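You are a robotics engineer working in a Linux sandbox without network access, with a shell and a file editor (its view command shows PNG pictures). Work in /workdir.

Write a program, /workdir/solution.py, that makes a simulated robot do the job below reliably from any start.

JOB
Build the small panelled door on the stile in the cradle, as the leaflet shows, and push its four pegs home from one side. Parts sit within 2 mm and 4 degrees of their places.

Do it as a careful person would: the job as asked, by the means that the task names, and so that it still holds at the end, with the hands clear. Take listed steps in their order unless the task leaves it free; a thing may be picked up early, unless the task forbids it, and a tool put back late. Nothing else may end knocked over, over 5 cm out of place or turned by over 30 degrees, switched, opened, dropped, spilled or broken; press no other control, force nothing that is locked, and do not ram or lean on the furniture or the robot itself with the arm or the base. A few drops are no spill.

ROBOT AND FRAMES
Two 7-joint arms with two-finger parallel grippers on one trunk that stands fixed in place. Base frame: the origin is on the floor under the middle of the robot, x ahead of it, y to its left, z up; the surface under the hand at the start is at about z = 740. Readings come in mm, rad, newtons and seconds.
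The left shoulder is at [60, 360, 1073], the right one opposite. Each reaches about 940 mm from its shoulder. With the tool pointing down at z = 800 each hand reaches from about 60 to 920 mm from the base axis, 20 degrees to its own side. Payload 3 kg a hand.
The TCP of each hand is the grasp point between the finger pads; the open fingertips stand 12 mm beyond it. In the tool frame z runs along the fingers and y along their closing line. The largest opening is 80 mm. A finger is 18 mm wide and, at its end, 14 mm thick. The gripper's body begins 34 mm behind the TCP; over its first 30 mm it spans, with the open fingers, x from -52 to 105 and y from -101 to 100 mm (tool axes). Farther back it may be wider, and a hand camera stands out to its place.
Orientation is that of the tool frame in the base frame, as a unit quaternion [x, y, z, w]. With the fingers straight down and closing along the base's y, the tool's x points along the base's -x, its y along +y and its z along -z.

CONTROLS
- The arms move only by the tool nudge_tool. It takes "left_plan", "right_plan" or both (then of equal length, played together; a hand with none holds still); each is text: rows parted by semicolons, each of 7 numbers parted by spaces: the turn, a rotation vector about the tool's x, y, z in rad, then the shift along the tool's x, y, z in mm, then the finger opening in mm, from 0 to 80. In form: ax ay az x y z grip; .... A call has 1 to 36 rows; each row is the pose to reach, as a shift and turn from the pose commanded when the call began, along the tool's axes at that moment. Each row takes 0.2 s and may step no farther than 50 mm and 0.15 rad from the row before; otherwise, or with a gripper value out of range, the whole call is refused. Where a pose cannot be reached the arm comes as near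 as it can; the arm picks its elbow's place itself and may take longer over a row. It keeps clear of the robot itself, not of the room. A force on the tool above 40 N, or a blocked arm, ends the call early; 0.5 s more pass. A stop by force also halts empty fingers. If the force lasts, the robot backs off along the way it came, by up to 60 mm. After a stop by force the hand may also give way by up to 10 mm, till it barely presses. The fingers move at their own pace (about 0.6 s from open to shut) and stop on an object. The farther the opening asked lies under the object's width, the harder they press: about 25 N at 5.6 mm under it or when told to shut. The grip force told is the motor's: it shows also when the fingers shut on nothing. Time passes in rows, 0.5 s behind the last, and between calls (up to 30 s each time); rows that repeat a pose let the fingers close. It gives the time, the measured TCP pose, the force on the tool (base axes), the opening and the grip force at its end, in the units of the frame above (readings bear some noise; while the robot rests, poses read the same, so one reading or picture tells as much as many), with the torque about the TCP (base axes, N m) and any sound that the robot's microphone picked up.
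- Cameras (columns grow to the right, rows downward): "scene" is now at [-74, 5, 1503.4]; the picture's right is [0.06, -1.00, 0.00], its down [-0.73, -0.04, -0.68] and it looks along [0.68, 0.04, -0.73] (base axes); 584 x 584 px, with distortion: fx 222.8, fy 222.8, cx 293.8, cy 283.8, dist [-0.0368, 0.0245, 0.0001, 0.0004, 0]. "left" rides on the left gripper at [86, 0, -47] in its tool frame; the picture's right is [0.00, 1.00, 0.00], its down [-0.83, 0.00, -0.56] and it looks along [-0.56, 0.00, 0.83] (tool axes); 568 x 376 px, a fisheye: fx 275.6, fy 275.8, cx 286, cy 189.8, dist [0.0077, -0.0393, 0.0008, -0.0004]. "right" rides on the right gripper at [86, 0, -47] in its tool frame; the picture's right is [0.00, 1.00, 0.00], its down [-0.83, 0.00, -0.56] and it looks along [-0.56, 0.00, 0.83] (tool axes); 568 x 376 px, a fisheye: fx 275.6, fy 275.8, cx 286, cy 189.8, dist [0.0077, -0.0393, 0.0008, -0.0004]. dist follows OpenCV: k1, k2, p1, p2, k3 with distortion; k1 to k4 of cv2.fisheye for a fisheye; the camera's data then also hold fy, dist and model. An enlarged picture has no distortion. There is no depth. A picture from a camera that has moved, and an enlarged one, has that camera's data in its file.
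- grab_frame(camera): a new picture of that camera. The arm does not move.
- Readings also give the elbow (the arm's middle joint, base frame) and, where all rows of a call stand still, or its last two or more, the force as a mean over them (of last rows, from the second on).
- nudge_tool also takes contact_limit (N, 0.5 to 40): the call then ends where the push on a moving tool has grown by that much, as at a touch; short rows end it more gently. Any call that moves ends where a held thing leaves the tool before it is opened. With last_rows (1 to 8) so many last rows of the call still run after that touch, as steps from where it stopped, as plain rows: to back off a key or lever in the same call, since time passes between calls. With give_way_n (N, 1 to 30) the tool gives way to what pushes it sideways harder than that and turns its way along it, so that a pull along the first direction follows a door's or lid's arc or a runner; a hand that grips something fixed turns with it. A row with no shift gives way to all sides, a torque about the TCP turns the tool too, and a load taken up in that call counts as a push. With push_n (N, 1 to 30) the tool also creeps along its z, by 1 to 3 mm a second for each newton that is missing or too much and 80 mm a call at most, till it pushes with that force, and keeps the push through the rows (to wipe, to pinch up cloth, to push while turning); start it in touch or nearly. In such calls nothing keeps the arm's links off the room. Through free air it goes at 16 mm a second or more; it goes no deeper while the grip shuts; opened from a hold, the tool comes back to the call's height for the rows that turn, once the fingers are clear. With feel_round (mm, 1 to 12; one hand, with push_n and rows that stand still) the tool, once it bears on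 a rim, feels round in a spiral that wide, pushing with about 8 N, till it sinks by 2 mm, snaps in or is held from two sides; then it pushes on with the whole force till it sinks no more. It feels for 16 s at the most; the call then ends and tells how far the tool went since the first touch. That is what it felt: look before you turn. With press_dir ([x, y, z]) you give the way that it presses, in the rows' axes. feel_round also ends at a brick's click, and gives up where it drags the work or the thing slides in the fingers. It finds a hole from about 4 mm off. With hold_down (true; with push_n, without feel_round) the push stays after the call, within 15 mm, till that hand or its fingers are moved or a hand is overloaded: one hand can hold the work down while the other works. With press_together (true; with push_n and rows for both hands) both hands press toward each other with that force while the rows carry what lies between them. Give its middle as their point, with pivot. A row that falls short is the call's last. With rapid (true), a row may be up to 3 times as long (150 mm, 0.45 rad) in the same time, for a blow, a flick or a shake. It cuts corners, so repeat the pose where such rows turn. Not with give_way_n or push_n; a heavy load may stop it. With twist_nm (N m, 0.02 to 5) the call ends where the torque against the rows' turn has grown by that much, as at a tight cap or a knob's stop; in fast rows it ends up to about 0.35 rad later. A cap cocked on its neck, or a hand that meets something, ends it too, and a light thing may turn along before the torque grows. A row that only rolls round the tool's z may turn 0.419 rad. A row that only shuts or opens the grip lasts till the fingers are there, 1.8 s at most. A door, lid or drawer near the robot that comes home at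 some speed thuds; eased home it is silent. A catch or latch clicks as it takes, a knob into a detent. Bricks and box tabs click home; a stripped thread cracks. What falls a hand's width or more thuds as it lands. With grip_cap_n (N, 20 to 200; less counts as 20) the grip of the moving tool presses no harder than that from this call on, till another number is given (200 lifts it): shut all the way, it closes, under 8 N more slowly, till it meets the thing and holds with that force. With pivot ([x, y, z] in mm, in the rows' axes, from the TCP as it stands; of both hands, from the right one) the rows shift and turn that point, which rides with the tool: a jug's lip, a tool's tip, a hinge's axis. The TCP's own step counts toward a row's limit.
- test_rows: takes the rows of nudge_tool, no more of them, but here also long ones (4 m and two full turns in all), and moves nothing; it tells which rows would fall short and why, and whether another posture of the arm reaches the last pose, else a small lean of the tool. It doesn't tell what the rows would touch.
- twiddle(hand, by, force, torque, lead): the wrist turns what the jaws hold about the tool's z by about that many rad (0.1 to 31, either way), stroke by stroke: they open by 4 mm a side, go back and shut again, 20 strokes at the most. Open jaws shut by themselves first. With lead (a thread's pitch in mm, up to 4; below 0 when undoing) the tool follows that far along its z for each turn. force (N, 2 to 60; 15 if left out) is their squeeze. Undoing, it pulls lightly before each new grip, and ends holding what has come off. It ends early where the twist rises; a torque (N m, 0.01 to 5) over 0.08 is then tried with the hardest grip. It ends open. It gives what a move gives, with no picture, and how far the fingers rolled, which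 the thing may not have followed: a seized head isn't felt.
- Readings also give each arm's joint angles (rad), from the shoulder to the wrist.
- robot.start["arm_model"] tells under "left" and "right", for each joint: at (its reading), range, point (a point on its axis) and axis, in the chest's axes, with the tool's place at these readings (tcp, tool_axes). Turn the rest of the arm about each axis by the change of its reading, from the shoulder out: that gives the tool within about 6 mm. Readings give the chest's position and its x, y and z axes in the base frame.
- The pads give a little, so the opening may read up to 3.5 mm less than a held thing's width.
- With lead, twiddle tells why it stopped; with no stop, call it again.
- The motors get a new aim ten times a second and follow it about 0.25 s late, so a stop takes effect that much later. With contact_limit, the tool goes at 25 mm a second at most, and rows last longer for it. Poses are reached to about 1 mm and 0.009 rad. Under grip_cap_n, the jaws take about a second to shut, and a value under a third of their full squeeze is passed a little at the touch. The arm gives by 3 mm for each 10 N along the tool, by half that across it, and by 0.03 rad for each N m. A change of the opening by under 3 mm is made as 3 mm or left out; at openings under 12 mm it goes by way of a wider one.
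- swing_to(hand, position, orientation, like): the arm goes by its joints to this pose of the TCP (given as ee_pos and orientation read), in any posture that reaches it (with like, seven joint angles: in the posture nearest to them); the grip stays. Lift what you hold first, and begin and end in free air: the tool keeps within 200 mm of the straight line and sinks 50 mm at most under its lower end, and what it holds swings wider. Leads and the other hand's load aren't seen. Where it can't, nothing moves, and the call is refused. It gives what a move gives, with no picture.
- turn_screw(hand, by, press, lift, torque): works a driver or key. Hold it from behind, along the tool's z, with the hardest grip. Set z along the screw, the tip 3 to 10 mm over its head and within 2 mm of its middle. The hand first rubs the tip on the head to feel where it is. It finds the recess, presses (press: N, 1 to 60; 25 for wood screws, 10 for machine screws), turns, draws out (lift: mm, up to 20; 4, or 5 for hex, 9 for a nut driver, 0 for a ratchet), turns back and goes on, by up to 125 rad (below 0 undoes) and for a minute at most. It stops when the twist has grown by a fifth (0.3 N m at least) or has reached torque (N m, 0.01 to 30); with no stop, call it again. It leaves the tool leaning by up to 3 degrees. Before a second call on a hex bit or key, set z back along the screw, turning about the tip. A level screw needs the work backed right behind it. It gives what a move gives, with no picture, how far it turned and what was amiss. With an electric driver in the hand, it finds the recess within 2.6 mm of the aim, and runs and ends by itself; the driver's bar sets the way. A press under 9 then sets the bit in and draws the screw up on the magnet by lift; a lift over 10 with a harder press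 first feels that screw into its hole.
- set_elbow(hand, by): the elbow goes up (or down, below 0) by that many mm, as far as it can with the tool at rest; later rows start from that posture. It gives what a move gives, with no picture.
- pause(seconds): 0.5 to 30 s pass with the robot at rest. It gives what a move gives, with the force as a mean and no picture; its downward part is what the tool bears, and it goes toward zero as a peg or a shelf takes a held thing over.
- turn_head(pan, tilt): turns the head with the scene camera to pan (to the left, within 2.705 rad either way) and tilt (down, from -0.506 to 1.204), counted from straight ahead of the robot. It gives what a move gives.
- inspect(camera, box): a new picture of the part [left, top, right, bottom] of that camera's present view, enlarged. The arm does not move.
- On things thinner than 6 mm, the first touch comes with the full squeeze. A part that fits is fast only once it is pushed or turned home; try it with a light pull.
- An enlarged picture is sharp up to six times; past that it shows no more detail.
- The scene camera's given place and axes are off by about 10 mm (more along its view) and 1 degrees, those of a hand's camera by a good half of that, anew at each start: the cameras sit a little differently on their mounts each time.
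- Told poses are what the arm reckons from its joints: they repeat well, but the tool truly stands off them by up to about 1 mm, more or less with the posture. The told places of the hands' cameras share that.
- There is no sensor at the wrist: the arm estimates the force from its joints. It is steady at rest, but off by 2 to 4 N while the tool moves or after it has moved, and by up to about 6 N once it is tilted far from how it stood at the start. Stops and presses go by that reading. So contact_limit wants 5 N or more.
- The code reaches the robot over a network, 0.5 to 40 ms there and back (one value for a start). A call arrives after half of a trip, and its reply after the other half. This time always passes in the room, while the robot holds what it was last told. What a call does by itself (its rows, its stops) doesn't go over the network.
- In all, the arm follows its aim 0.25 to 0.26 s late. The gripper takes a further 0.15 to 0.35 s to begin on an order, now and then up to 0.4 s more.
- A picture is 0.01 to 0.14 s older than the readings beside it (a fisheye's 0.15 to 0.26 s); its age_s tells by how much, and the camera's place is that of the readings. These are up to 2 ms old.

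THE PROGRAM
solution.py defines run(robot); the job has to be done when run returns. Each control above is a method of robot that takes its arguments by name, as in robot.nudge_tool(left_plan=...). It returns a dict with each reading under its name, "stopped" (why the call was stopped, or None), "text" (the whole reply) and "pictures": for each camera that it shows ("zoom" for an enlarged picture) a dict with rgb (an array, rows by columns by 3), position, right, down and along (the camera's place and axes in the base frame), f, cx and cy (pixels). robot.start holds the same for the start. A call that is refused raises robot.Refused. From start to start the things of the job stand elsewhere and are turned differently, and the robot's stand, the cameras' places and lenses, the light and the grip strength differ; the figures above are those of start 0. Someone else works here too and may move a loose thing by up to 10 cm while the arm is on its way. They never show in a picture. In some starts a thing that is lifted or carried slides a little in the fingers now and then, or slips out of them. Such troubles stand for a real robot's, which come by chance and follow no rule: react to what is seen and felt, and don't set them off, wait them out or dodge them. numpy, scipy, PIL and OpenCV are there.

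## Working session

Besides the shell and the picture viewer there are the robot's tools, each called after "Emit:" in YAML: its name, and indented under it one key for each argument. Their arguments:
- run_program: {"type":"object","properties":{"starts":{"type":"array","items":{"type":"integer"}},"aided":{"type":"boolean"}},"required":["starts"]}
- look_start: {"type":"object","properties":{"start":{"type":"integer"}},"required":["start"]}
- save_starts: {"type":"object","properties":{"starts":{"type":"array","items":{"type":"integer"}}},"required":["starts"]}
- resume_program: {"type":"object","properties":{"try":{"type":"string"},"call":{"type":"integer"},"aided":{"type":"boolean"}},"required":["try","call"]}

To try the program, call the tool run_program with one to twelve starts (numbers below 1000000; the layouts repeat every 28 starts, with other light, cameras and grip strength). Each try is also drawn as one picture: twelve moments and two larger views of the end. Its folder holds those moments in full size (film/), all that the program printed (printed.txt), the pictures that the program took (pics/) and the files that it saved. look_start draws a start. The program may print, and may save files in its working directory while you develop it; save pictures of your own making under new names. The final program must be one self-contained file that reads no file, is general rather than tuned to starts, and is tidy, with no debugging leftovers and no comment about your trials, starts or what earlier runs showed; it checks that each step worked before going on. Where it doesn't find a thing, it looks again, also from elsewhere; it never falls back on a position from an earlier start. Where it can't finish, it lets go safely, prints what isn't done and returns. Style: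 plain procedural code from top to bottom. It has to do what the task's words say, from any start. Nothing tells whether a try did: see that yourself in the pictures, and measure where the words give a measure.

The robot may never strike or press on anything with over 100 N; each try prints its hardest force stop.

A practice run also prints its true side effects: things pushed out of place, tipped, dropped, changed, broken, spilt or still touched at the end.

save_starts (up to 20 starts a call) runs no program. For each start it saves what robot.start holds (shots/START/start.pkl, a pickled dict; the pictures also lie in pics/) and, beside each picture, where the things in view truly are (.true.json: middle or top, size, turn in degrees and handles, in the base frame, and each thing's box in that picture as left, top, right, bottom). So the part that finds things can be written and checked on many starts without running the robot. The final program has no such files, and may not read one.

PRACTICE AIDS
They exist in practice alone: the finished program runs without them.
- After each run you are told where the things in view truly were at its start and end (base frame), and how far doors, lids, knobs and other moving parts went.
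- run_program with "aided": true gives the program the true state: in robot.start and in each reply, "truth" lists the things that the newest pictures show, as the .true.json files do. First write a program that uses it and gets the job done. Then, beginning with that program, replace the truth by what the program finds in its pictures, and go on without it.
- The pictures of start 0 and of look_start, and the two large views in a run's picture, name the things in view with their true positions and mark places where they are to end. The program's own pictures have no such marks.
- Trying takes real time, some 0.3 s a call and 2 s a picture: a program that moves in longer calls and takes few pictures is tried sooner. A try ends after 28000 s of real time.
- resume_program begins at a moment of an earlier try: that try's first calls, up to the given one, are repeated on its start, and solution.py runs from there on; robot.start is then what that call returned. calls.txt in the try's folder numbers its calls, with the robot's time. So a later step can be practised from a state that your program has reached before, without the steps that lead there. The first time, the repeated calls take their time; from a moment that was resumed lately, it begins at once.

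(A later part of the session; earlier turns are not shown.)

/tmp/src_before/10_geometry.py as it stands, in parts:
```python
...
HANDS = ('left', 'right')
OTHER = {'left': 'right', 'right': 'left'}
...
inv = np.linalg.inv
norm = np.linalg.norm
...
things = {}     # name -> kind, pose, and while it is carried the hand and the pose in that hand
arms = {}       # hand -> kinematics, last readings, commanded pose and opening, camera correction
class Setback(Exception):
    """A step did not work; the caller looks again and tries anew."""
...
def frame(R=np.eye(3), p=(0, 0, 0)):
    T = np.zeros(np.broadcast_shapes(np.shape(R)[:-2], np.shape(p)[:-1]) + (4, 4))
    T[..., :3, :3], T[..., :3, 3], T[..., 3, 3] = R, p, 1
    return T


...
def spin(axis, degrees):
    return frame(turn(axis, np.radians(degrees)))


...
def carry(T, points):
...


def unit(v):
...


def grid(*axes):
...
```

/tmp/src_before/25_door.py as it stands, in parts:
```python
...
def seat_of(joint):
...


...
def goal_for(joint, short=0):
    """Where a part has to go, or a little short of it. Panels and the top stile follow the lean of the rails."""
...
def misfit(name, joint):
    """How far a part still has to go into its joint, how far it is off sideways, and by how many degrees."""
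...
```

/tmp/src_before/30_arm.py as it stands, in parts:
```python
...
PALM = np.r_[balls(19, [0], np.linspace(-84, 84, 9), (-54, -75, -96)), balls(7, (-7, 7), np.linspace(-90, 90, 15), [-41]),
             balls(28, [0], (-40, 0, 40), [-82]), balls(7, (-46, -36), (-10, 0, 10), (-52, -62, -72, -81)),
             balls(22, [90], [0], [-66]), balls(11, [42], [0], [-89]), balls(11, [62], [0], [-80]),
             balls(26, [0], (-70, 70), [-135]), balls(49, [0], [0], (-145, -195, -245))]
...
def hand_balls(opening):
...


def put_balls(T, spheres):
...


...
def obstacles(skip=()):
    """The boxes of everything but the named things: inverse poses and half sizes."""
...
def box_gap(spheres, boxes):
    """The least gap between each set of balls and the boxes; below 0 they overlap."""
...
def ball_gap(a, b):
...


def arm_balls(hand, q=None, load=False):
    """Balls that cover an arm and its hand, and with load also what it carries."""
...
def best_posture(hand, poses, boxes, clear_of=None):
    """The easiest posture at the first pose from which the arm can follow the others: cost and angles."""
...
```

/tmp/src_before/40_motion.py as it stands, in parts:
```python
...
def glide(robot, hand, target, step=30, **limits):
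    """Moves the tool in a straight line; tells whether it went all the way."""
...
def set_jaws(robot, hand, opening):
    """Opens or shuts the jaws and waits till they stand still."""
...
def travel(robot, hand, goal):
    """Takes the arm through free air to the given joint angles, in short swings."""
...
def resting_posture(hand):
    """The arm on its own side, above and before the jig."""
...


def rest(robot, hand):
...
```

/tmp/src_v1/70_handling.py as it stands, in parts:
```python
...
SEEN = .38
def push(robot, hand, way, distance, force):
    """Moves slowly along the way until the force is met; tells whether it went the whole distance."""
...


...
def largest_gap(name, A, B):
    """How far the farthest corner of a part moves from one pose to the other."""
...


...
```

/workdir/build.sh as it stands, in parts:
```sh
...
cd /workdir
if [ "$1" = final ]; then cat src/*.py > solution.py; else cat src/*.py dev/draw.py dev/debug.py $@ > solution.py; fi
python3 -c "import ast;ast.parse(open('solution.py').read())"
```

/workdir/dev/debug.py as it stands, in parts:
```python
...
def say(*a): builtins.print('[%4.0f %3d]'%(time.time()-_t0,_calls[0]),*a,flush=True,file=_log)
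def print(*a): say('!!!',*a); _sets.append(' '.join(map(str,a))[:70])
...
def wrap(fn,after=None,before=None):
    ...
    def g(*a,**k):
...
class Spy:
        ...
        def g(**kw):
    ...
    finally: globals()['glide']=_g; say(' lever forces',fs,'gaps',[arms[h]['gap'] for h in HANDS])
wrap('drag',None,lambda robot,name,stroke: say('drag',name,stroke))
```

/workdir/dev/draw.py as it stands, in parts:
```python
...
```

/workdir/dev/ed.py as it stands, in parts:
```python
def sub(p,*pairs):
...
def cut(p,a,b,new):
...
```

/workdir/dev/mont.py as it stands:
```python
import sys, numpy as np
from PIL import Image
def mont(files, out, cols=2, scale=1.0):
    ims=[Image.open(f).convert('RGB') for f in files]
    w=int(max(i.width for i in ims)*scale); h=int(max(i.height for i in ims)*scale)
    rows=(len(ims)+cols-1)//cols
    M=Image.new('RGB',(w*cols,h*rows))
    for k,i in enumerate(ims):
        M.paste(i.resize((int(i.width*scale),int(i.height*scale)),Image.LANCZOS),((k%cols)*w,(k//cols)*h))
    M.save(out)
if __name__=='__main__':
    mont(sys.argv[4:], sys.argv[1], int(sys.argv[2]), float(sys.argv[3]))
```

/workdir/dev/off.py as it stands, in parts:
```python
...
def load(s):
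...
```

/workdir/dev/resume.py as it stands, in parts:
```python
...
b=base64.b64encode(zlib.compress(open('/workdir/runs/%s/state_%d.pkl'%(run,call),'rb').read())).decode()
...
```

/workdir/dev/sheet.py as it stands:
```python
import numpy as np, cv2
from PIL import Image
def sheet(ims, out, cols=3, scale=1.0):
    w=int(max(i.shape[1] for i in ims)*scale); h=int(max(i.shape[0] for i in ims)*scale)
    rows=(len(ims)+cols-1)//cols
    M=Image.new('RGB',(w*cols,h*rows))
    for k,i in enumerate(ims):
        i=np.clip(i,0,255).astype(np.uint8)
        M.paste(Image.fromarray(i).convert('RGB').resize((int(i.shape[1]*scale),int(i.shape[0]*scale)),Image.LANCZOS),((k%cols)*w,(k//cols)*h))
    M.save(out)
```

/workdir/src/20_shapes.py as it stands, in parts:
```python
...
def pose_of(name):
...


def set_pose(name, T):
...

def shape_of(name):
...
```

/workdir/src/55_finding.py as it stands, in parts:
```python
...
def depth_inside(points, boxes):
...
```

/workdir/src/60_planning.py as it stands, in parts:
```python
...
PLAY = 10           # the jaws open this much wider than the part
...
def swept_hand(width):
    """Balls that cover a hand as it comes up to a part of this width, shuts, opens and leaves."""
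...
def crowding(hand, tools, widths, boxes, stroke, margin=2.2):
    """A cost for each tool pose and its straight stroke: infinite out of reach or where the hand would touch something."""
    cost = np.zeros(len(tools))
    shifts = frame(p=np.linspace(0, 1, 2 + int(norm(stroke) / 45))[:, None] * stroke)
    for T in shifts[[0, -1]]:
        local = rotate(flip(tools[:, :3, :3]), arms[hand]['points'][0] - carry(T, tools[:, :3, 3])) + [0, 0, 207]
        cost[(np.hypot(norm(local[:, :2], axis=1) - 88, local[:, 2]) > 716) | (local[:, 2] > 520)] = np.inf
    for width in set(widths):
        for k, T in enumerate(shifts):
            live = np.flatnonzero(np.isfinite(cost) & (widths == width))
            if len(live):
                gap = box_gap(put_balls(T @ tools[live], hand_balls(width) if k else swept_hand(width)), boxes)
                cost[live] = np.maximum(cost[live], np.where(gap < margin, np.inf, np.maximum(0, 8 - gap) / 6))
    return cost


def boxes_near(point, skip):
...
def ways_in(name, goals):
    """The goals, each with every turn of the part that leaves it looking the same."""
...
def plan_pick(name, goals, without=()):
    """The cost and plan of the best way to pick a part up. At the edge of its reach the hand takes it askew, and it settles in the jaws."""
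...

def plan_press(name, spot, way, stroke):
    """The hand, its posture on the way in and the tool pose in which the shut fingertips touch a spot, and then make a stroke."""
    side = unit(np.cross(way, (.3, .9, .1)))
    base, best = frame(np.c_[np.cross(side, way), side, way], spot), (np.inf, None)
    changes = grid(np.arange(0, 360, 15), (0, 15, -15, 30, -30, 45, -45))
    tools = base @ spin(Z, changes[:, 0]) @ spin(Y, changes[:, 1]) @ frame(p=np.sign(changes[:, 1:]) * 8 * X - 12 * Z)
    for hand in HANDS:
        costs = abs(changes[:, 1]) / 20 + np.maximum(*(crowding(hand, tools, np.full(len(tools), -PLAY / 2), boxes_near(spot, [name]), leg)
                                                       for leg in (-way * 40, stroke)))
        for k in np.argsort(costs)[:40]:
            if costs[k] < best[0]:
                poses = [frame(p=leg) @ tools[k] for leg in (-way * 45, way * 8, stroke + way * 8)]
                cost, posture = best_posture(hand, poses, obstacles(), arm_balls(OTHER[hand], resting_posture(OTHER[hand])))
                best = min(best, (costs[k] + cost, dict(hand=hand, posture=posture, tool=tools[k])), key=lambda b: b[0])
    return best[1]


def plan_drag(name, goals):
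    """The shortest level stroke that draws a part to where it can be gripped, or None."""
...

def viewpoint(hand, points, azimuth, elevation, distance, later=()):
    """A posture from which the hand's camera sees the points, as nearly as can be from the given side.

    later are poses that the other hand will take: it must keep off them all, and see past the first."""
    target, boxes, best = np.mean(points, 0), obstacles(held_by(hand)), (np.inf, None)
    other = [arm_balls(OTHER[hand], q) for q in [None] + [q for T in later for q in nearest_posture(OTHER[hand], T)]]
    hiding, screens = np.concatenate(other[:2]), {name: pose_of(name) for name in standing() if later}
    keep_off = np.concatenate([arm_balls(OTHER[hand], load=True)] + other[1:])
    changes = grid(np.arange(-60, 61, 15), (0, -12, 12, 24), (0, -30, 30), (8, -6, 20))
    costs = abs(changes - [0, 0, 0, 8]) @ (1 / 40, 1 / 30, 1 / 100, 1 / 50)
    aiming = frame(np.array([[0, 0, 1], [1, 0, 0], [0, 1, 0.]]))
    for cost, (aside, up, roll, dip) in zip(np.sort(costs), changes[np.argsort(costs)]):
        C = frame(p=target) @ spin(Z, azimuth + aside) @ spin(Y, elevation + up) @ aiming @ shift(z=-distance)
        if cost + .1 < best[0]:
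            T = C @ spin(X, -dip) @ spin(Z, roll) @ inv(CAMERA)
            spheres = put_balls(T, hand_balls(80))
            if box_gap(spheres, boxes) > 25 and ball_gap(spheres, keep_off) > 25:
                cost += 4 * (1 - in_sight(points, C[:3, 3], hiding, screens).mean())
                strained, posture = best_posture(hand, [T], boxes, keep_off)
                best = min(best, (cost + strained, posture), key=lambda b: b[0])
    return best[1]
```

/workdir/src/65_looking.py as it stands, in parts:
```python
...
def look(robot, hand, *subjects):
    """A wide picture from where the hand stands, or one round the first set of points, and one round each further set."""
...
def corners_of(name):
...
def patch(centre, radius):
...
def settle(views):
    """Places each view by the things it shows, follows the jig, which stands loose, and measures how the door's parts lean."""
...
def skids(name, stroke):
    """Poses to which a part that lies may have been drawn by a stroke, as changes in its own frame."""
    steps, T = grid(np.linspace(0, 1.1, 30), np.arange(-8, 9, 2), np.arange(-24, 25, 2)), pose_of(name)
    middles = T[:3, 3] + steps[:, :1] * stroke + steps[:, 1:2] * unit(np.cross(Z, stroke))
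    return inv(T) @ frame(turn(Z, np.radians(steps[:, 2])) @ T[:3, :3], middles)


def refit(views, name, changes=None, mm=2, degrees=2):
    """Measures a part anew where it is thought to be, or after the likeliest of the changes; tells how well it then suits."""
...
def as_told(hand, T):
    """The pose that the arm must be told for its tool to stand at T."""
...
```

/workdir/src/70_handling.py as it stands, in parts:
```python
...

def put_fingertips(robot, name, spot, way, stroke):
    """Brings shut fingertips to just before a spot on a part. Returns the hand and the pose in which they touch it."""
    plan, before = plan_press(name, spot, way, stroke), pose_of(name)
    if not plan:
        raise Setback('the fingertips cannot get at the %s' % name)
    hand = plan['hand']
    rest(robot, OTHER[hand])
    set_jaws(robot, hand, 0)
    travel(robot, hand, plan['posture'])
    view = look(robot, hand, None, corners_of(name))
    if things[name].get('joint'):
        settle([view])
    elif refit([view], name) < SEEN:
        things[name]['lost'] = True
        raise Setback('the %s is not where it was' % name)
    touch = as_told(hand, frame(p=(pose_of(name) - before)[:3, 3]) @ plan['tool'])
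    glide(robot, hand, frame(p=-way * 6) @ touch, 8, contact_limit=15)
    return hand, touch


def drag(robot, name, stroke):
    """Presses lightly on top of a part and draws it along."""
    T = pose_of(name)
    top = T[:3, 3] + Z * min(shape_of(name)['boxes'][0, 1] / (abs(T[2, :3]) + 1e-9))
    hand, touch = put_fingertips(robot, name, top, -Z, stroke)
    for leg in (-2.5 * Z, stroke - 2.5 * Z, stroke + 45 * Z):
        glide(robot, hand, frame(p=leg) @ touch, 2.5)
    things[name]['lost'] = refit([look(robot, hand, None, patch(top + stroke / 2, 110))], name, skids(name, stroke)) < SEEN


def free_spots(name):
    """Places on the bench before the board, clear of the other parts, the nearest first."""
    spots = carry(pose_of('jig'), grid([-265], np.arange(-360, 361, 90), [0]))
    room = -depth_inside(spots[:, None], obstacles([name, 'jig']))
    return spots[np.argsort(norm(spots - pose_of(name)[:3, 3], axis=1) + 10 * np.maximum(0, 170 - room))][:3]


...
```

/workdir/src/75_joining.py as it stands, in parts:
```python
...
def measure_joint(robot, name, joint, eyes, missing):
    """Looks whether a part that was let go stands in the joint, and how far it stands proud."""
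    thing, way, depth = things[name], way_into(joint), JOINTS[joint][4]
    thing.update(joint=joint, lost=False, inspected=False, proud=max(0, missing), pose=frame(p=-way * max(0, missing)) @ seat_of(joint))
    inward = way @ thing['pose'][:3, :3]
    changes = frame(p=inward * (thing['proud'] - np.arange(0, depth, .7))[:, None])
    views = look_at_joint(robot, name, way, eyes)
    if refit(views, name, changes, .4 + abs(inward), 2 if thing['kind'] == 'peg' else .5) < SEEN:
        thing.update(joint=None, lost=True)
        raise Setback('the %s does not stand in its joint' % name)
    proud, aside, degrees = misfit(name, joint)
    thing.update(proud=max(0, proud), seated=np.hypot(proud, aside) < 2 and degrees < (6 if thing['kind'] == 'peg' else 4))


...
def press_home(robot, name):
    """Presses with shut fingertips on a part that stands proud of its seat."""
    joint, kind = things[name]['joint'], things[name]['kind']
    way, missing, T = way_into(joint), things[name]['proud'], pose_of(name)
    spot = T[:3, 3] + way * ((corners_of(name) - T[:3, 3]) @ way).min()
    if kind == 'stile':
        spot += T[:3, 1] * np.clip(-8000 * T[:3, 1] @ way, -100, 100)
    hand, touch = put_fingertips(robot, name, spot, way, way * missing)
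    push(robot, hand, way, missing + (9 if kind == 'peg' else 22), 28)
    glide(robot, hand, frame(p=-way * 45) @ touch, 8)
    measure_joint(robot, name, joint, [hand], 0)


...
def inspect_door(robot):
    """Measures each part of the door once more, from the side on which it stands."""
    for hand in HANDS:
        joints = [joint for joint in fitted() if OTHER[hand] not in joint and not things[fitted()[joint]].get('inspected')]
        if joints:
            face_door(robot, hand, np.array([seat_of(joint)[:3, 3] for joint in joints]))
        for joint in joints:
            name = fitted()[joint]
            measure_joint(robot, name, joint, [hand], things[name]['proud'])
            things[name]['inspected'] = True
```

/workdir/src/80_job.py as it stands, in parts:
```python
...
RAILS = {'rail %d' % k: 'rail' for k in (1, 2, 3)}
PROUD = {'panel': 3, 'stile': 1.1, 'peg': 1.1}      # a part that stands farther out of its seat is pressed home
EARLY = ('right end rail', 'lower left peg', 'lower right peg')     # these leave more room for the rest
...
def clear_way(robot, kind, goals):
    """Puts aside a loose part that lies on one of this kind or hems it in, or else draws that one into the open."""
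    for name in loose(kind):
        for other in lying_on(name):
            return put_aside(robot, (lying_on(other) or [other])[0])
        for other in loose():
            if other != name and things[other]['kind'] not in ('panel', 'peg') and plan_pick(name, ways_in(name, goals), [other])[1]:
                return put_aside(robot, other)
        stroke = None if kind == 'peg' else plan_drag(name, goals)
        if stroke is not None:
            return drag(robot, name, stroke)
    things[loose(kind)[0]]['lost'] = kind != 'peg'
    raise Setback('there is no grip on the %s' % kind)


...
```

```bash
cd /workdir && grep -v votes runs/038_start14/log.txt | cut -c1-210 | grep -n -B9 -A7 -E "TEXT|no free way" | head -70; sed -n 36,56p runs/038_start25/log.txt | cut -c1-190
```

```text
35-[ 263 180]  refit v13 rail 1 score 0.74 n [253] moved [ 0.3 -0.4  0.   0.2 -0.2  0.4] at [526.5 340.  811. ] views [0.58] [0.3] gap 39.5
36-[ 272 185] insert rail 1 right end rail left short 0 z [ 1.   -0.01 -0.  ]
37-[ 285 196]  refit v14 rail 1 score 0.75 n [231, 270] moved [ 0.3  0.7 -0.5 -0.1 -0.2 -0.4] at [ 790.2 -146.6  931.1] views [0.53 0.65] [1.1 0.5] gap 39.5
38-[ 294 205]  refit v15 rail 1 score 0.76 n [229, 288] moved [-0.2 -0.1  0.   0.2  0.   0. ] at [ 789.9 -146.7  902.4] views [0.52 0.65] [1.  0.4] gap 39.5
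39-[ 303 207]  push left asked 37.1 went 33.9 limit 8 False F [1.8 0.9 3.6]
40-[ 311 217]  refit v16 rail 1 score 0.76 n [243, 349] moved [-0.  -0.2  0.  -0.   0.  -0.2] at [ 790.1 -147.1  868.5] views [0.56 0.69] [0.7 0.3]
41-[ 311 217] SEATED rail 1 right end rail [0.21 0.12 0.3 ] jig [790.22 -20.91 740.32  -0.02]
42-[ 311 217] --- step
43-[ 313 219] take rail 2 end rail left w 22.0 skew 0 tcp in part [ 0.   -2.9   0.78] z [ 0.   -0.97 -0.26] from None
44:[ 314 220] !!! no free way for the left arm
45-[ 314 220] --- step
46-[ 314 220] take rail 2 end rail left w 22.0 skew 0 tcp in part [ 0.   -2.9   0.78] z [ 0.   -0.97 -0.26] from None
47-[ 322 230]  refit v17 rail 2 score 0.81 n [253] moved [ 0.   0.2  0.1  0.2 -0.  -0.7] at [730.3 209.  836.4] views [0.67] [0.4]
48-[ 327 234]  gap left 22.1
49-[ 333 238]  refit v18 rail 2 score 0.75 n [145] moved [-0.   0.9 -0.3 -0.6 -0.   0.3] at [730.3 208.8 896. ] views [0.64] [0.6] gap 22.1
50-[ 335 240] insert rail 2 left end rail left short 0 z [-0.   -0.97 -0.25]
51-[ 346 251]  refit v19 rail 2 score 0.79 n [146, 530] moved [-0.4 -0.5 -0.4 -0.2  0.  -0.3] at [790.1 105.9 932. ] views [0.61 0.71] [0.7 0.6] gap 22.1
--
104-[ 731 526]  refit v44 peg 1 score 0.65 n [63, 55] moved [ 0.3  0.1 -0.4 -1.  -2.9 -0.3] at [779.6 105.3 801.1] views [0.56 0.55] [0.8 0.3]
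105-[ 731 526] SEATED peg 1 lower left peg [-0.01  0.69  2.74] jig [790.34 -20.96 740.36  -0.02]
106-[ 731 526] --- step
107-[ 734 528] take peg 2 peg right w 13.0 skew 0 tcp in part [-17.1    0.56   1.39] z [ 0.89 -0.19 -0.42] from None
108-[ 738 534]  refit v45 peg 2 score 0.79 n [71] moved [-0.4  0.5  1.  -0.5  0.4 -0.2] at [ 719.3 -295.4  793.4] views [0.68] [0.8]
109-[ 743 538]  gap right 11.8
110-[ 747 542]  refit v46 peg 2 score 0.71 n [74] moved [-0.6  0.2  0.1 -0.5 -2.4  0.7] at [ 683.6 -294.9  791.5] views [0.65] [0.7] gap 11.8
111-[ 750 544] insert peg 2 lower right peg right short 0 z [ 0.84 -0.32 -0.43]
112-[ 768 555]  refit v47 peg 2 score 0.76 n [73, 62] moved [ 0.3 -1.  -0.4  0.2  1.1 -0.5] at [ 723.4 -147.9  800.6] views [0.6 0.5] [0.7 0.7] gap 11.8
113:[ 773 556]    TEXT nudge_tool stopped in row 3 (right hand): the force on the tool passed its limit at 40 N (the readings are from after the stop); the commanded pose is now the measured one
114-[ 782 564]  refit v48 peg 2 score 0.77 n [72, 61] moved [-0.3 -0.1 -0.2  0.1 -0.1 -0.1] at [ 728.3 -147.9  800.7] views [0.6  0.52] [0.5 0.6] gap 11.8
115-[ 797 573]  refit v49 peg 2 score 0.69 n [74, 61] moved [ 0.2  0.3 -0.   0.  -0.1  0.2] at [ 753.8 -146.9  801.3] views [0.6  0.51] [0.6 0.9] gap 11.8
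116-[ 809 575]  push right asked 27.2 went 25.6 limit 8 True F [-2.3  0.5  1.2]
117-[ 818 585]  refit v50 peg 2 score 0.71 n [55, 50] moved [ 0.2  0.5 -0.5  0.5 -2.5 -0.3] at [ 779.7 -146.2  801.2] views [0.63 0.53] [0.9 0.7]
118-[ 818 585] SEATED peg 2 lower right peg [-0.05  0.69  2.58] jig [790.38 -20.65 740.34  -0.02]
119-[ 818 585] --- step
120-[ 821 587] take peg 4 peg right w 13.0 skew 0 tcp in part [-16.    0.    2.6] z [ 0.54 -0.   -0.84] from None
[ 289 194]  refit v12 rail 1 score 0.85 n [253, 461] moved [ 0.3 -0.2 -0.1  0.1  0.  -0.1] at [ 790.4 -196.3  868.6] views [0.8  0.67] [0.7 0.5]
[ 289 194] SEATED rail 1 right end rail [0.05 0.23 0.25] jig [789.8  -70.2  740.27   0.05]
[ 289 194] --- step
[ 291 194] drag rail 3 [25.  0.  0.]
[ 296 197]  gap left 0.0
[ 298 201]  refit v13 rail 3 score 0.80 n [178] moved [ 0.2 -0.   0.1 -0.1  0.2 -0.4] at [768.9 202.7 763.4] views [0.61] [0.5]
[ 310 208]  refit v14 rail 3 score 0.76 n [354] moved [ 0.1 17.3 -0.2 -0.2  0.1 -0.5] at [786.1 202.8 763.3] views [0.66] [0.3]
[ 310 208] --- step
[ 312 208] drag rail 3 [21.65 12.5   0.  ]
[ 314 209]  gap left 0.0
[ 316 213]  refit v15 rail 3 score 0.83 n [356] moved [ 0.  -0.  -0.1  0.   0.   0.1] at [786.1 202.7 763.3] views [0.66] [0.3]
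[ 328 220]  refit v16 rail 3 score 0.78 n [354] moved [-0.1  6.6  3.7 -0.1  0.  -0.1] at [792.7 206.4 763.2] views [0.67] [0.6]
[ 328 220] --- step
[ 328 220] take rail 3 end rail left w 26.0 skew 0 tcp in part [ 6.  0. 68.] z [ 0. -0. -1.] from None
[ 332 225]  refit v17 rail 3 score 0.87 n [165] moved [-0.3  0.   0.  -0.   0.5  0. ] at [792.7 206.4 762.9] views [0.65] [0.5]
[ 338 229]  gap left 25.7
[ 343 233]  refit v18 rail 3 score 0.87 n [123] moved [ 0.3  0.2  0.6  0.1 -0.1  0.2] at [793.1 207.3 823.2] views [0.44] [0.5] gap 25.7
[ 343 233]  votes {'rail 3': ('end', [-30.0, 0.0, -42.0])}
[ 355 239] insert rail 3 left end rail left short 0 z [ 1. -0.  0.]
[ 366 250]  refit v19 rail 3 score 0.55 n [123, 444] moved [-0.  -0.2  0.6 -0.  -0.1  0.1] at [790.   55.8 932.5] views [0.  0.7] [0.  0.4] gap 25.7
[ 366 250]  votes {'rail 3': ('end', [-53.0, 0.0, -19.0])}
```

```bash
cd /workdir && cat > /tmp/a.py <<'EOF'
exec(open('/workdir/dev/off.py').read())
R=pickle.load(open('runs/038_start14/refits.pkl','rb'))
for k in (46,47,48,49):
    r=R[k]; arms.update(r['arms']); things.clear(); things.update(r['things'])
    for h in HANDS:
        S=arm_balls(h)
        gaps={n:round(float(box_gap(S,obstacles(set(things)-{n}))),1) for n in things if n!=r['name']}
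        n=min(gaps,key=gaps.get); g=box_gap(S[:,None],obstacles([r['name']]))
        print(k,r['name'],h,arms[h]['joints'],arms[h]['force'],n,gaps[n],'ball',g.argmin(),S[g.argmin()],'links',g[:7])
    print('  between arms',ball_gap(arm_balls('left'),arm_balls('right')))
print(arms['right']['range'])
EOF
python3 /tmp/a.py; sed -n 553,558p runs/038_start14/calls.txt; ls runs/038_start14/film
```

```text
46 peg 2 left [ 0.12  0.65  0.38  1.78  1.32  0.52 -1.42] [2.5 0.  1.3] rail 2 27.0 ball 31 [733.23  91.33 891.93  19.  ] links [385.39 453.62 401.55 285.13 157.1  164.37 288.84]
46 peg 2 right [ 0.37  0.74  0.08  1.88 -2.07  0.84 -1.26] [-2.4  1.9 -1.1] jig 3.0 ball 34 [668.02 -63.91 762.36   7.  ] links [375.82 426.46 356.21 258.59 154.33 133.56 260.81]
  between arms 42.87319725327555
47 peg 2 left [ 0.12  0.65  0.38  1.78  1.32  0.52 -1.42] [ 3.  -1.  -1.1] rail 2 27.2 ball 31 [733.13  91.53 891.93  19.  ] links [385.4  453.63 401.59 285.18 157.15 164.36 288.87]
47 peg 2 right [ 0.36  0.75  0.07  1.87 -2.06  0.83 -1.27] [-1.3  1.4 -1.3] jig 3.3 ball 34 [673.06 -63.91 762.6    7.  ] links [374.67 423.71 352.67 254.27 152.5  132.24 259.1 ]
  between arms 45.62662291343756
48 peg 2 left [ 0.12  0.65  0.38  1.78  1.32  0.52 -1.42] [ 2.9 -1.5 -0.9] rail 2 27.3 ball 31 [733.13  91.43 891.93  19.  ] links [385.41 453.63 401.68 285.27 157.24 164.42 288.95]
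48 peg 2 right [ 0.35  0.79  0.07  1.78 -2.08  0.81 -1.29] [-1.6  2.3 -0.9] jig 3.2 ball 34 [698.33 -63.68 762.5    7.  ] links [369.19 410.56 338.42 236.37 139.19 128.05 252.48]
  between arms 44.283856993286264
49 peg 2 left [ 0.12  0.65  0.38  1.78  1.32  0.52 -1.42] [ 4.4 -0.8 -0.8] rail 2 27.3 ball 31 [733.13  91.43 891.93  19.  ] links [385.42 453.63 401.64 285.23 157.2  164.39 288.91]
49 peg 2 right [ 0.38  0.74  0.07  1.82 -2.04  0.82 -1.3 ] [-1.3  1.9 -0.8] jig 21.8 ball 34 [686.57 -49.23 781.15   7.  ] links [375.53 425.63 357.65 255.29 153.4  144.4  268.42]
  between arms 31.175806401300363
[[-2.86  2.86]
 [-1.73  1.73]
 [-2.86  2.86]
 [ 0.1   3.04]
 [-2.86  2.86]
 [-0.58  3.12]
 [-3.65  2.08]]
553 656.2 s inspect
554 656.3 s inspect
555 656.3 s inspect
556 659.2 s nudge_tool
557 660.3 s pause
558 660.3 s inspect
00_0s.png
01_33s.png
02_81s.png
03_119s.png
04_150s.png
05_211s.png
06_264s.png
07_368s.png
08_460s.png
09_636s.png
10_747s.png
11_857s.png
```

```bash
cd /workdir && ls runs/038_start14/v04[5-9]* runs/038_start14/v06*; python3 dev/mont.py /tmp/m.jpg 1 .7 runs/038_start14/v047* runs/038_start14/v063*
```

```text
runs/038_start14/v045_peg_2.jpg
runs/038_start14/v046_peg_2.jpg
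runs/038_start14/v047_peg_2.jpg
runs/038_start14/v048_peg_2.jpg
runs/038_start14/v049_peg_2.jpg
runs/038_start14/v060_peg_3.jpg
runs/038_start14/v061_peg_3.jpg
runs/038_start14/v062_top_stile.jpg
runs/038_start14/v063_far_panel.jpg
runs/038_start14/v064_peg_1.jpg
runs/038_start14/v065_peg_3.jpg
runs/038_start14/v066_rail_2.jpg
runs/038_start14/v067_rail_3.jpg
runs/038_start14/v068_near_panel.jpg
runs/038_start14/v069_peg_2.jpg
```

View /tmp/m.jpg

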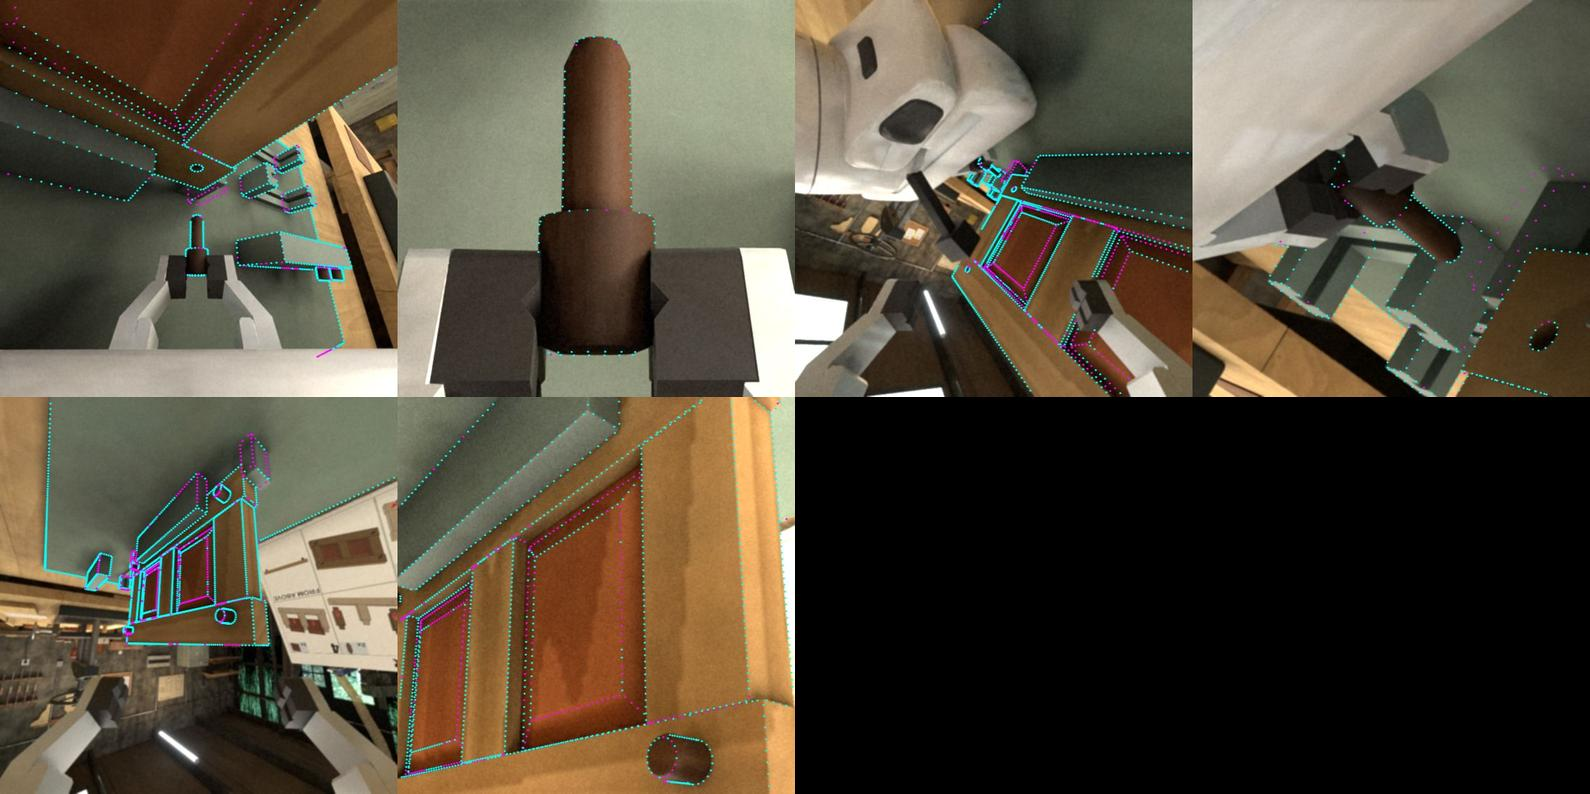

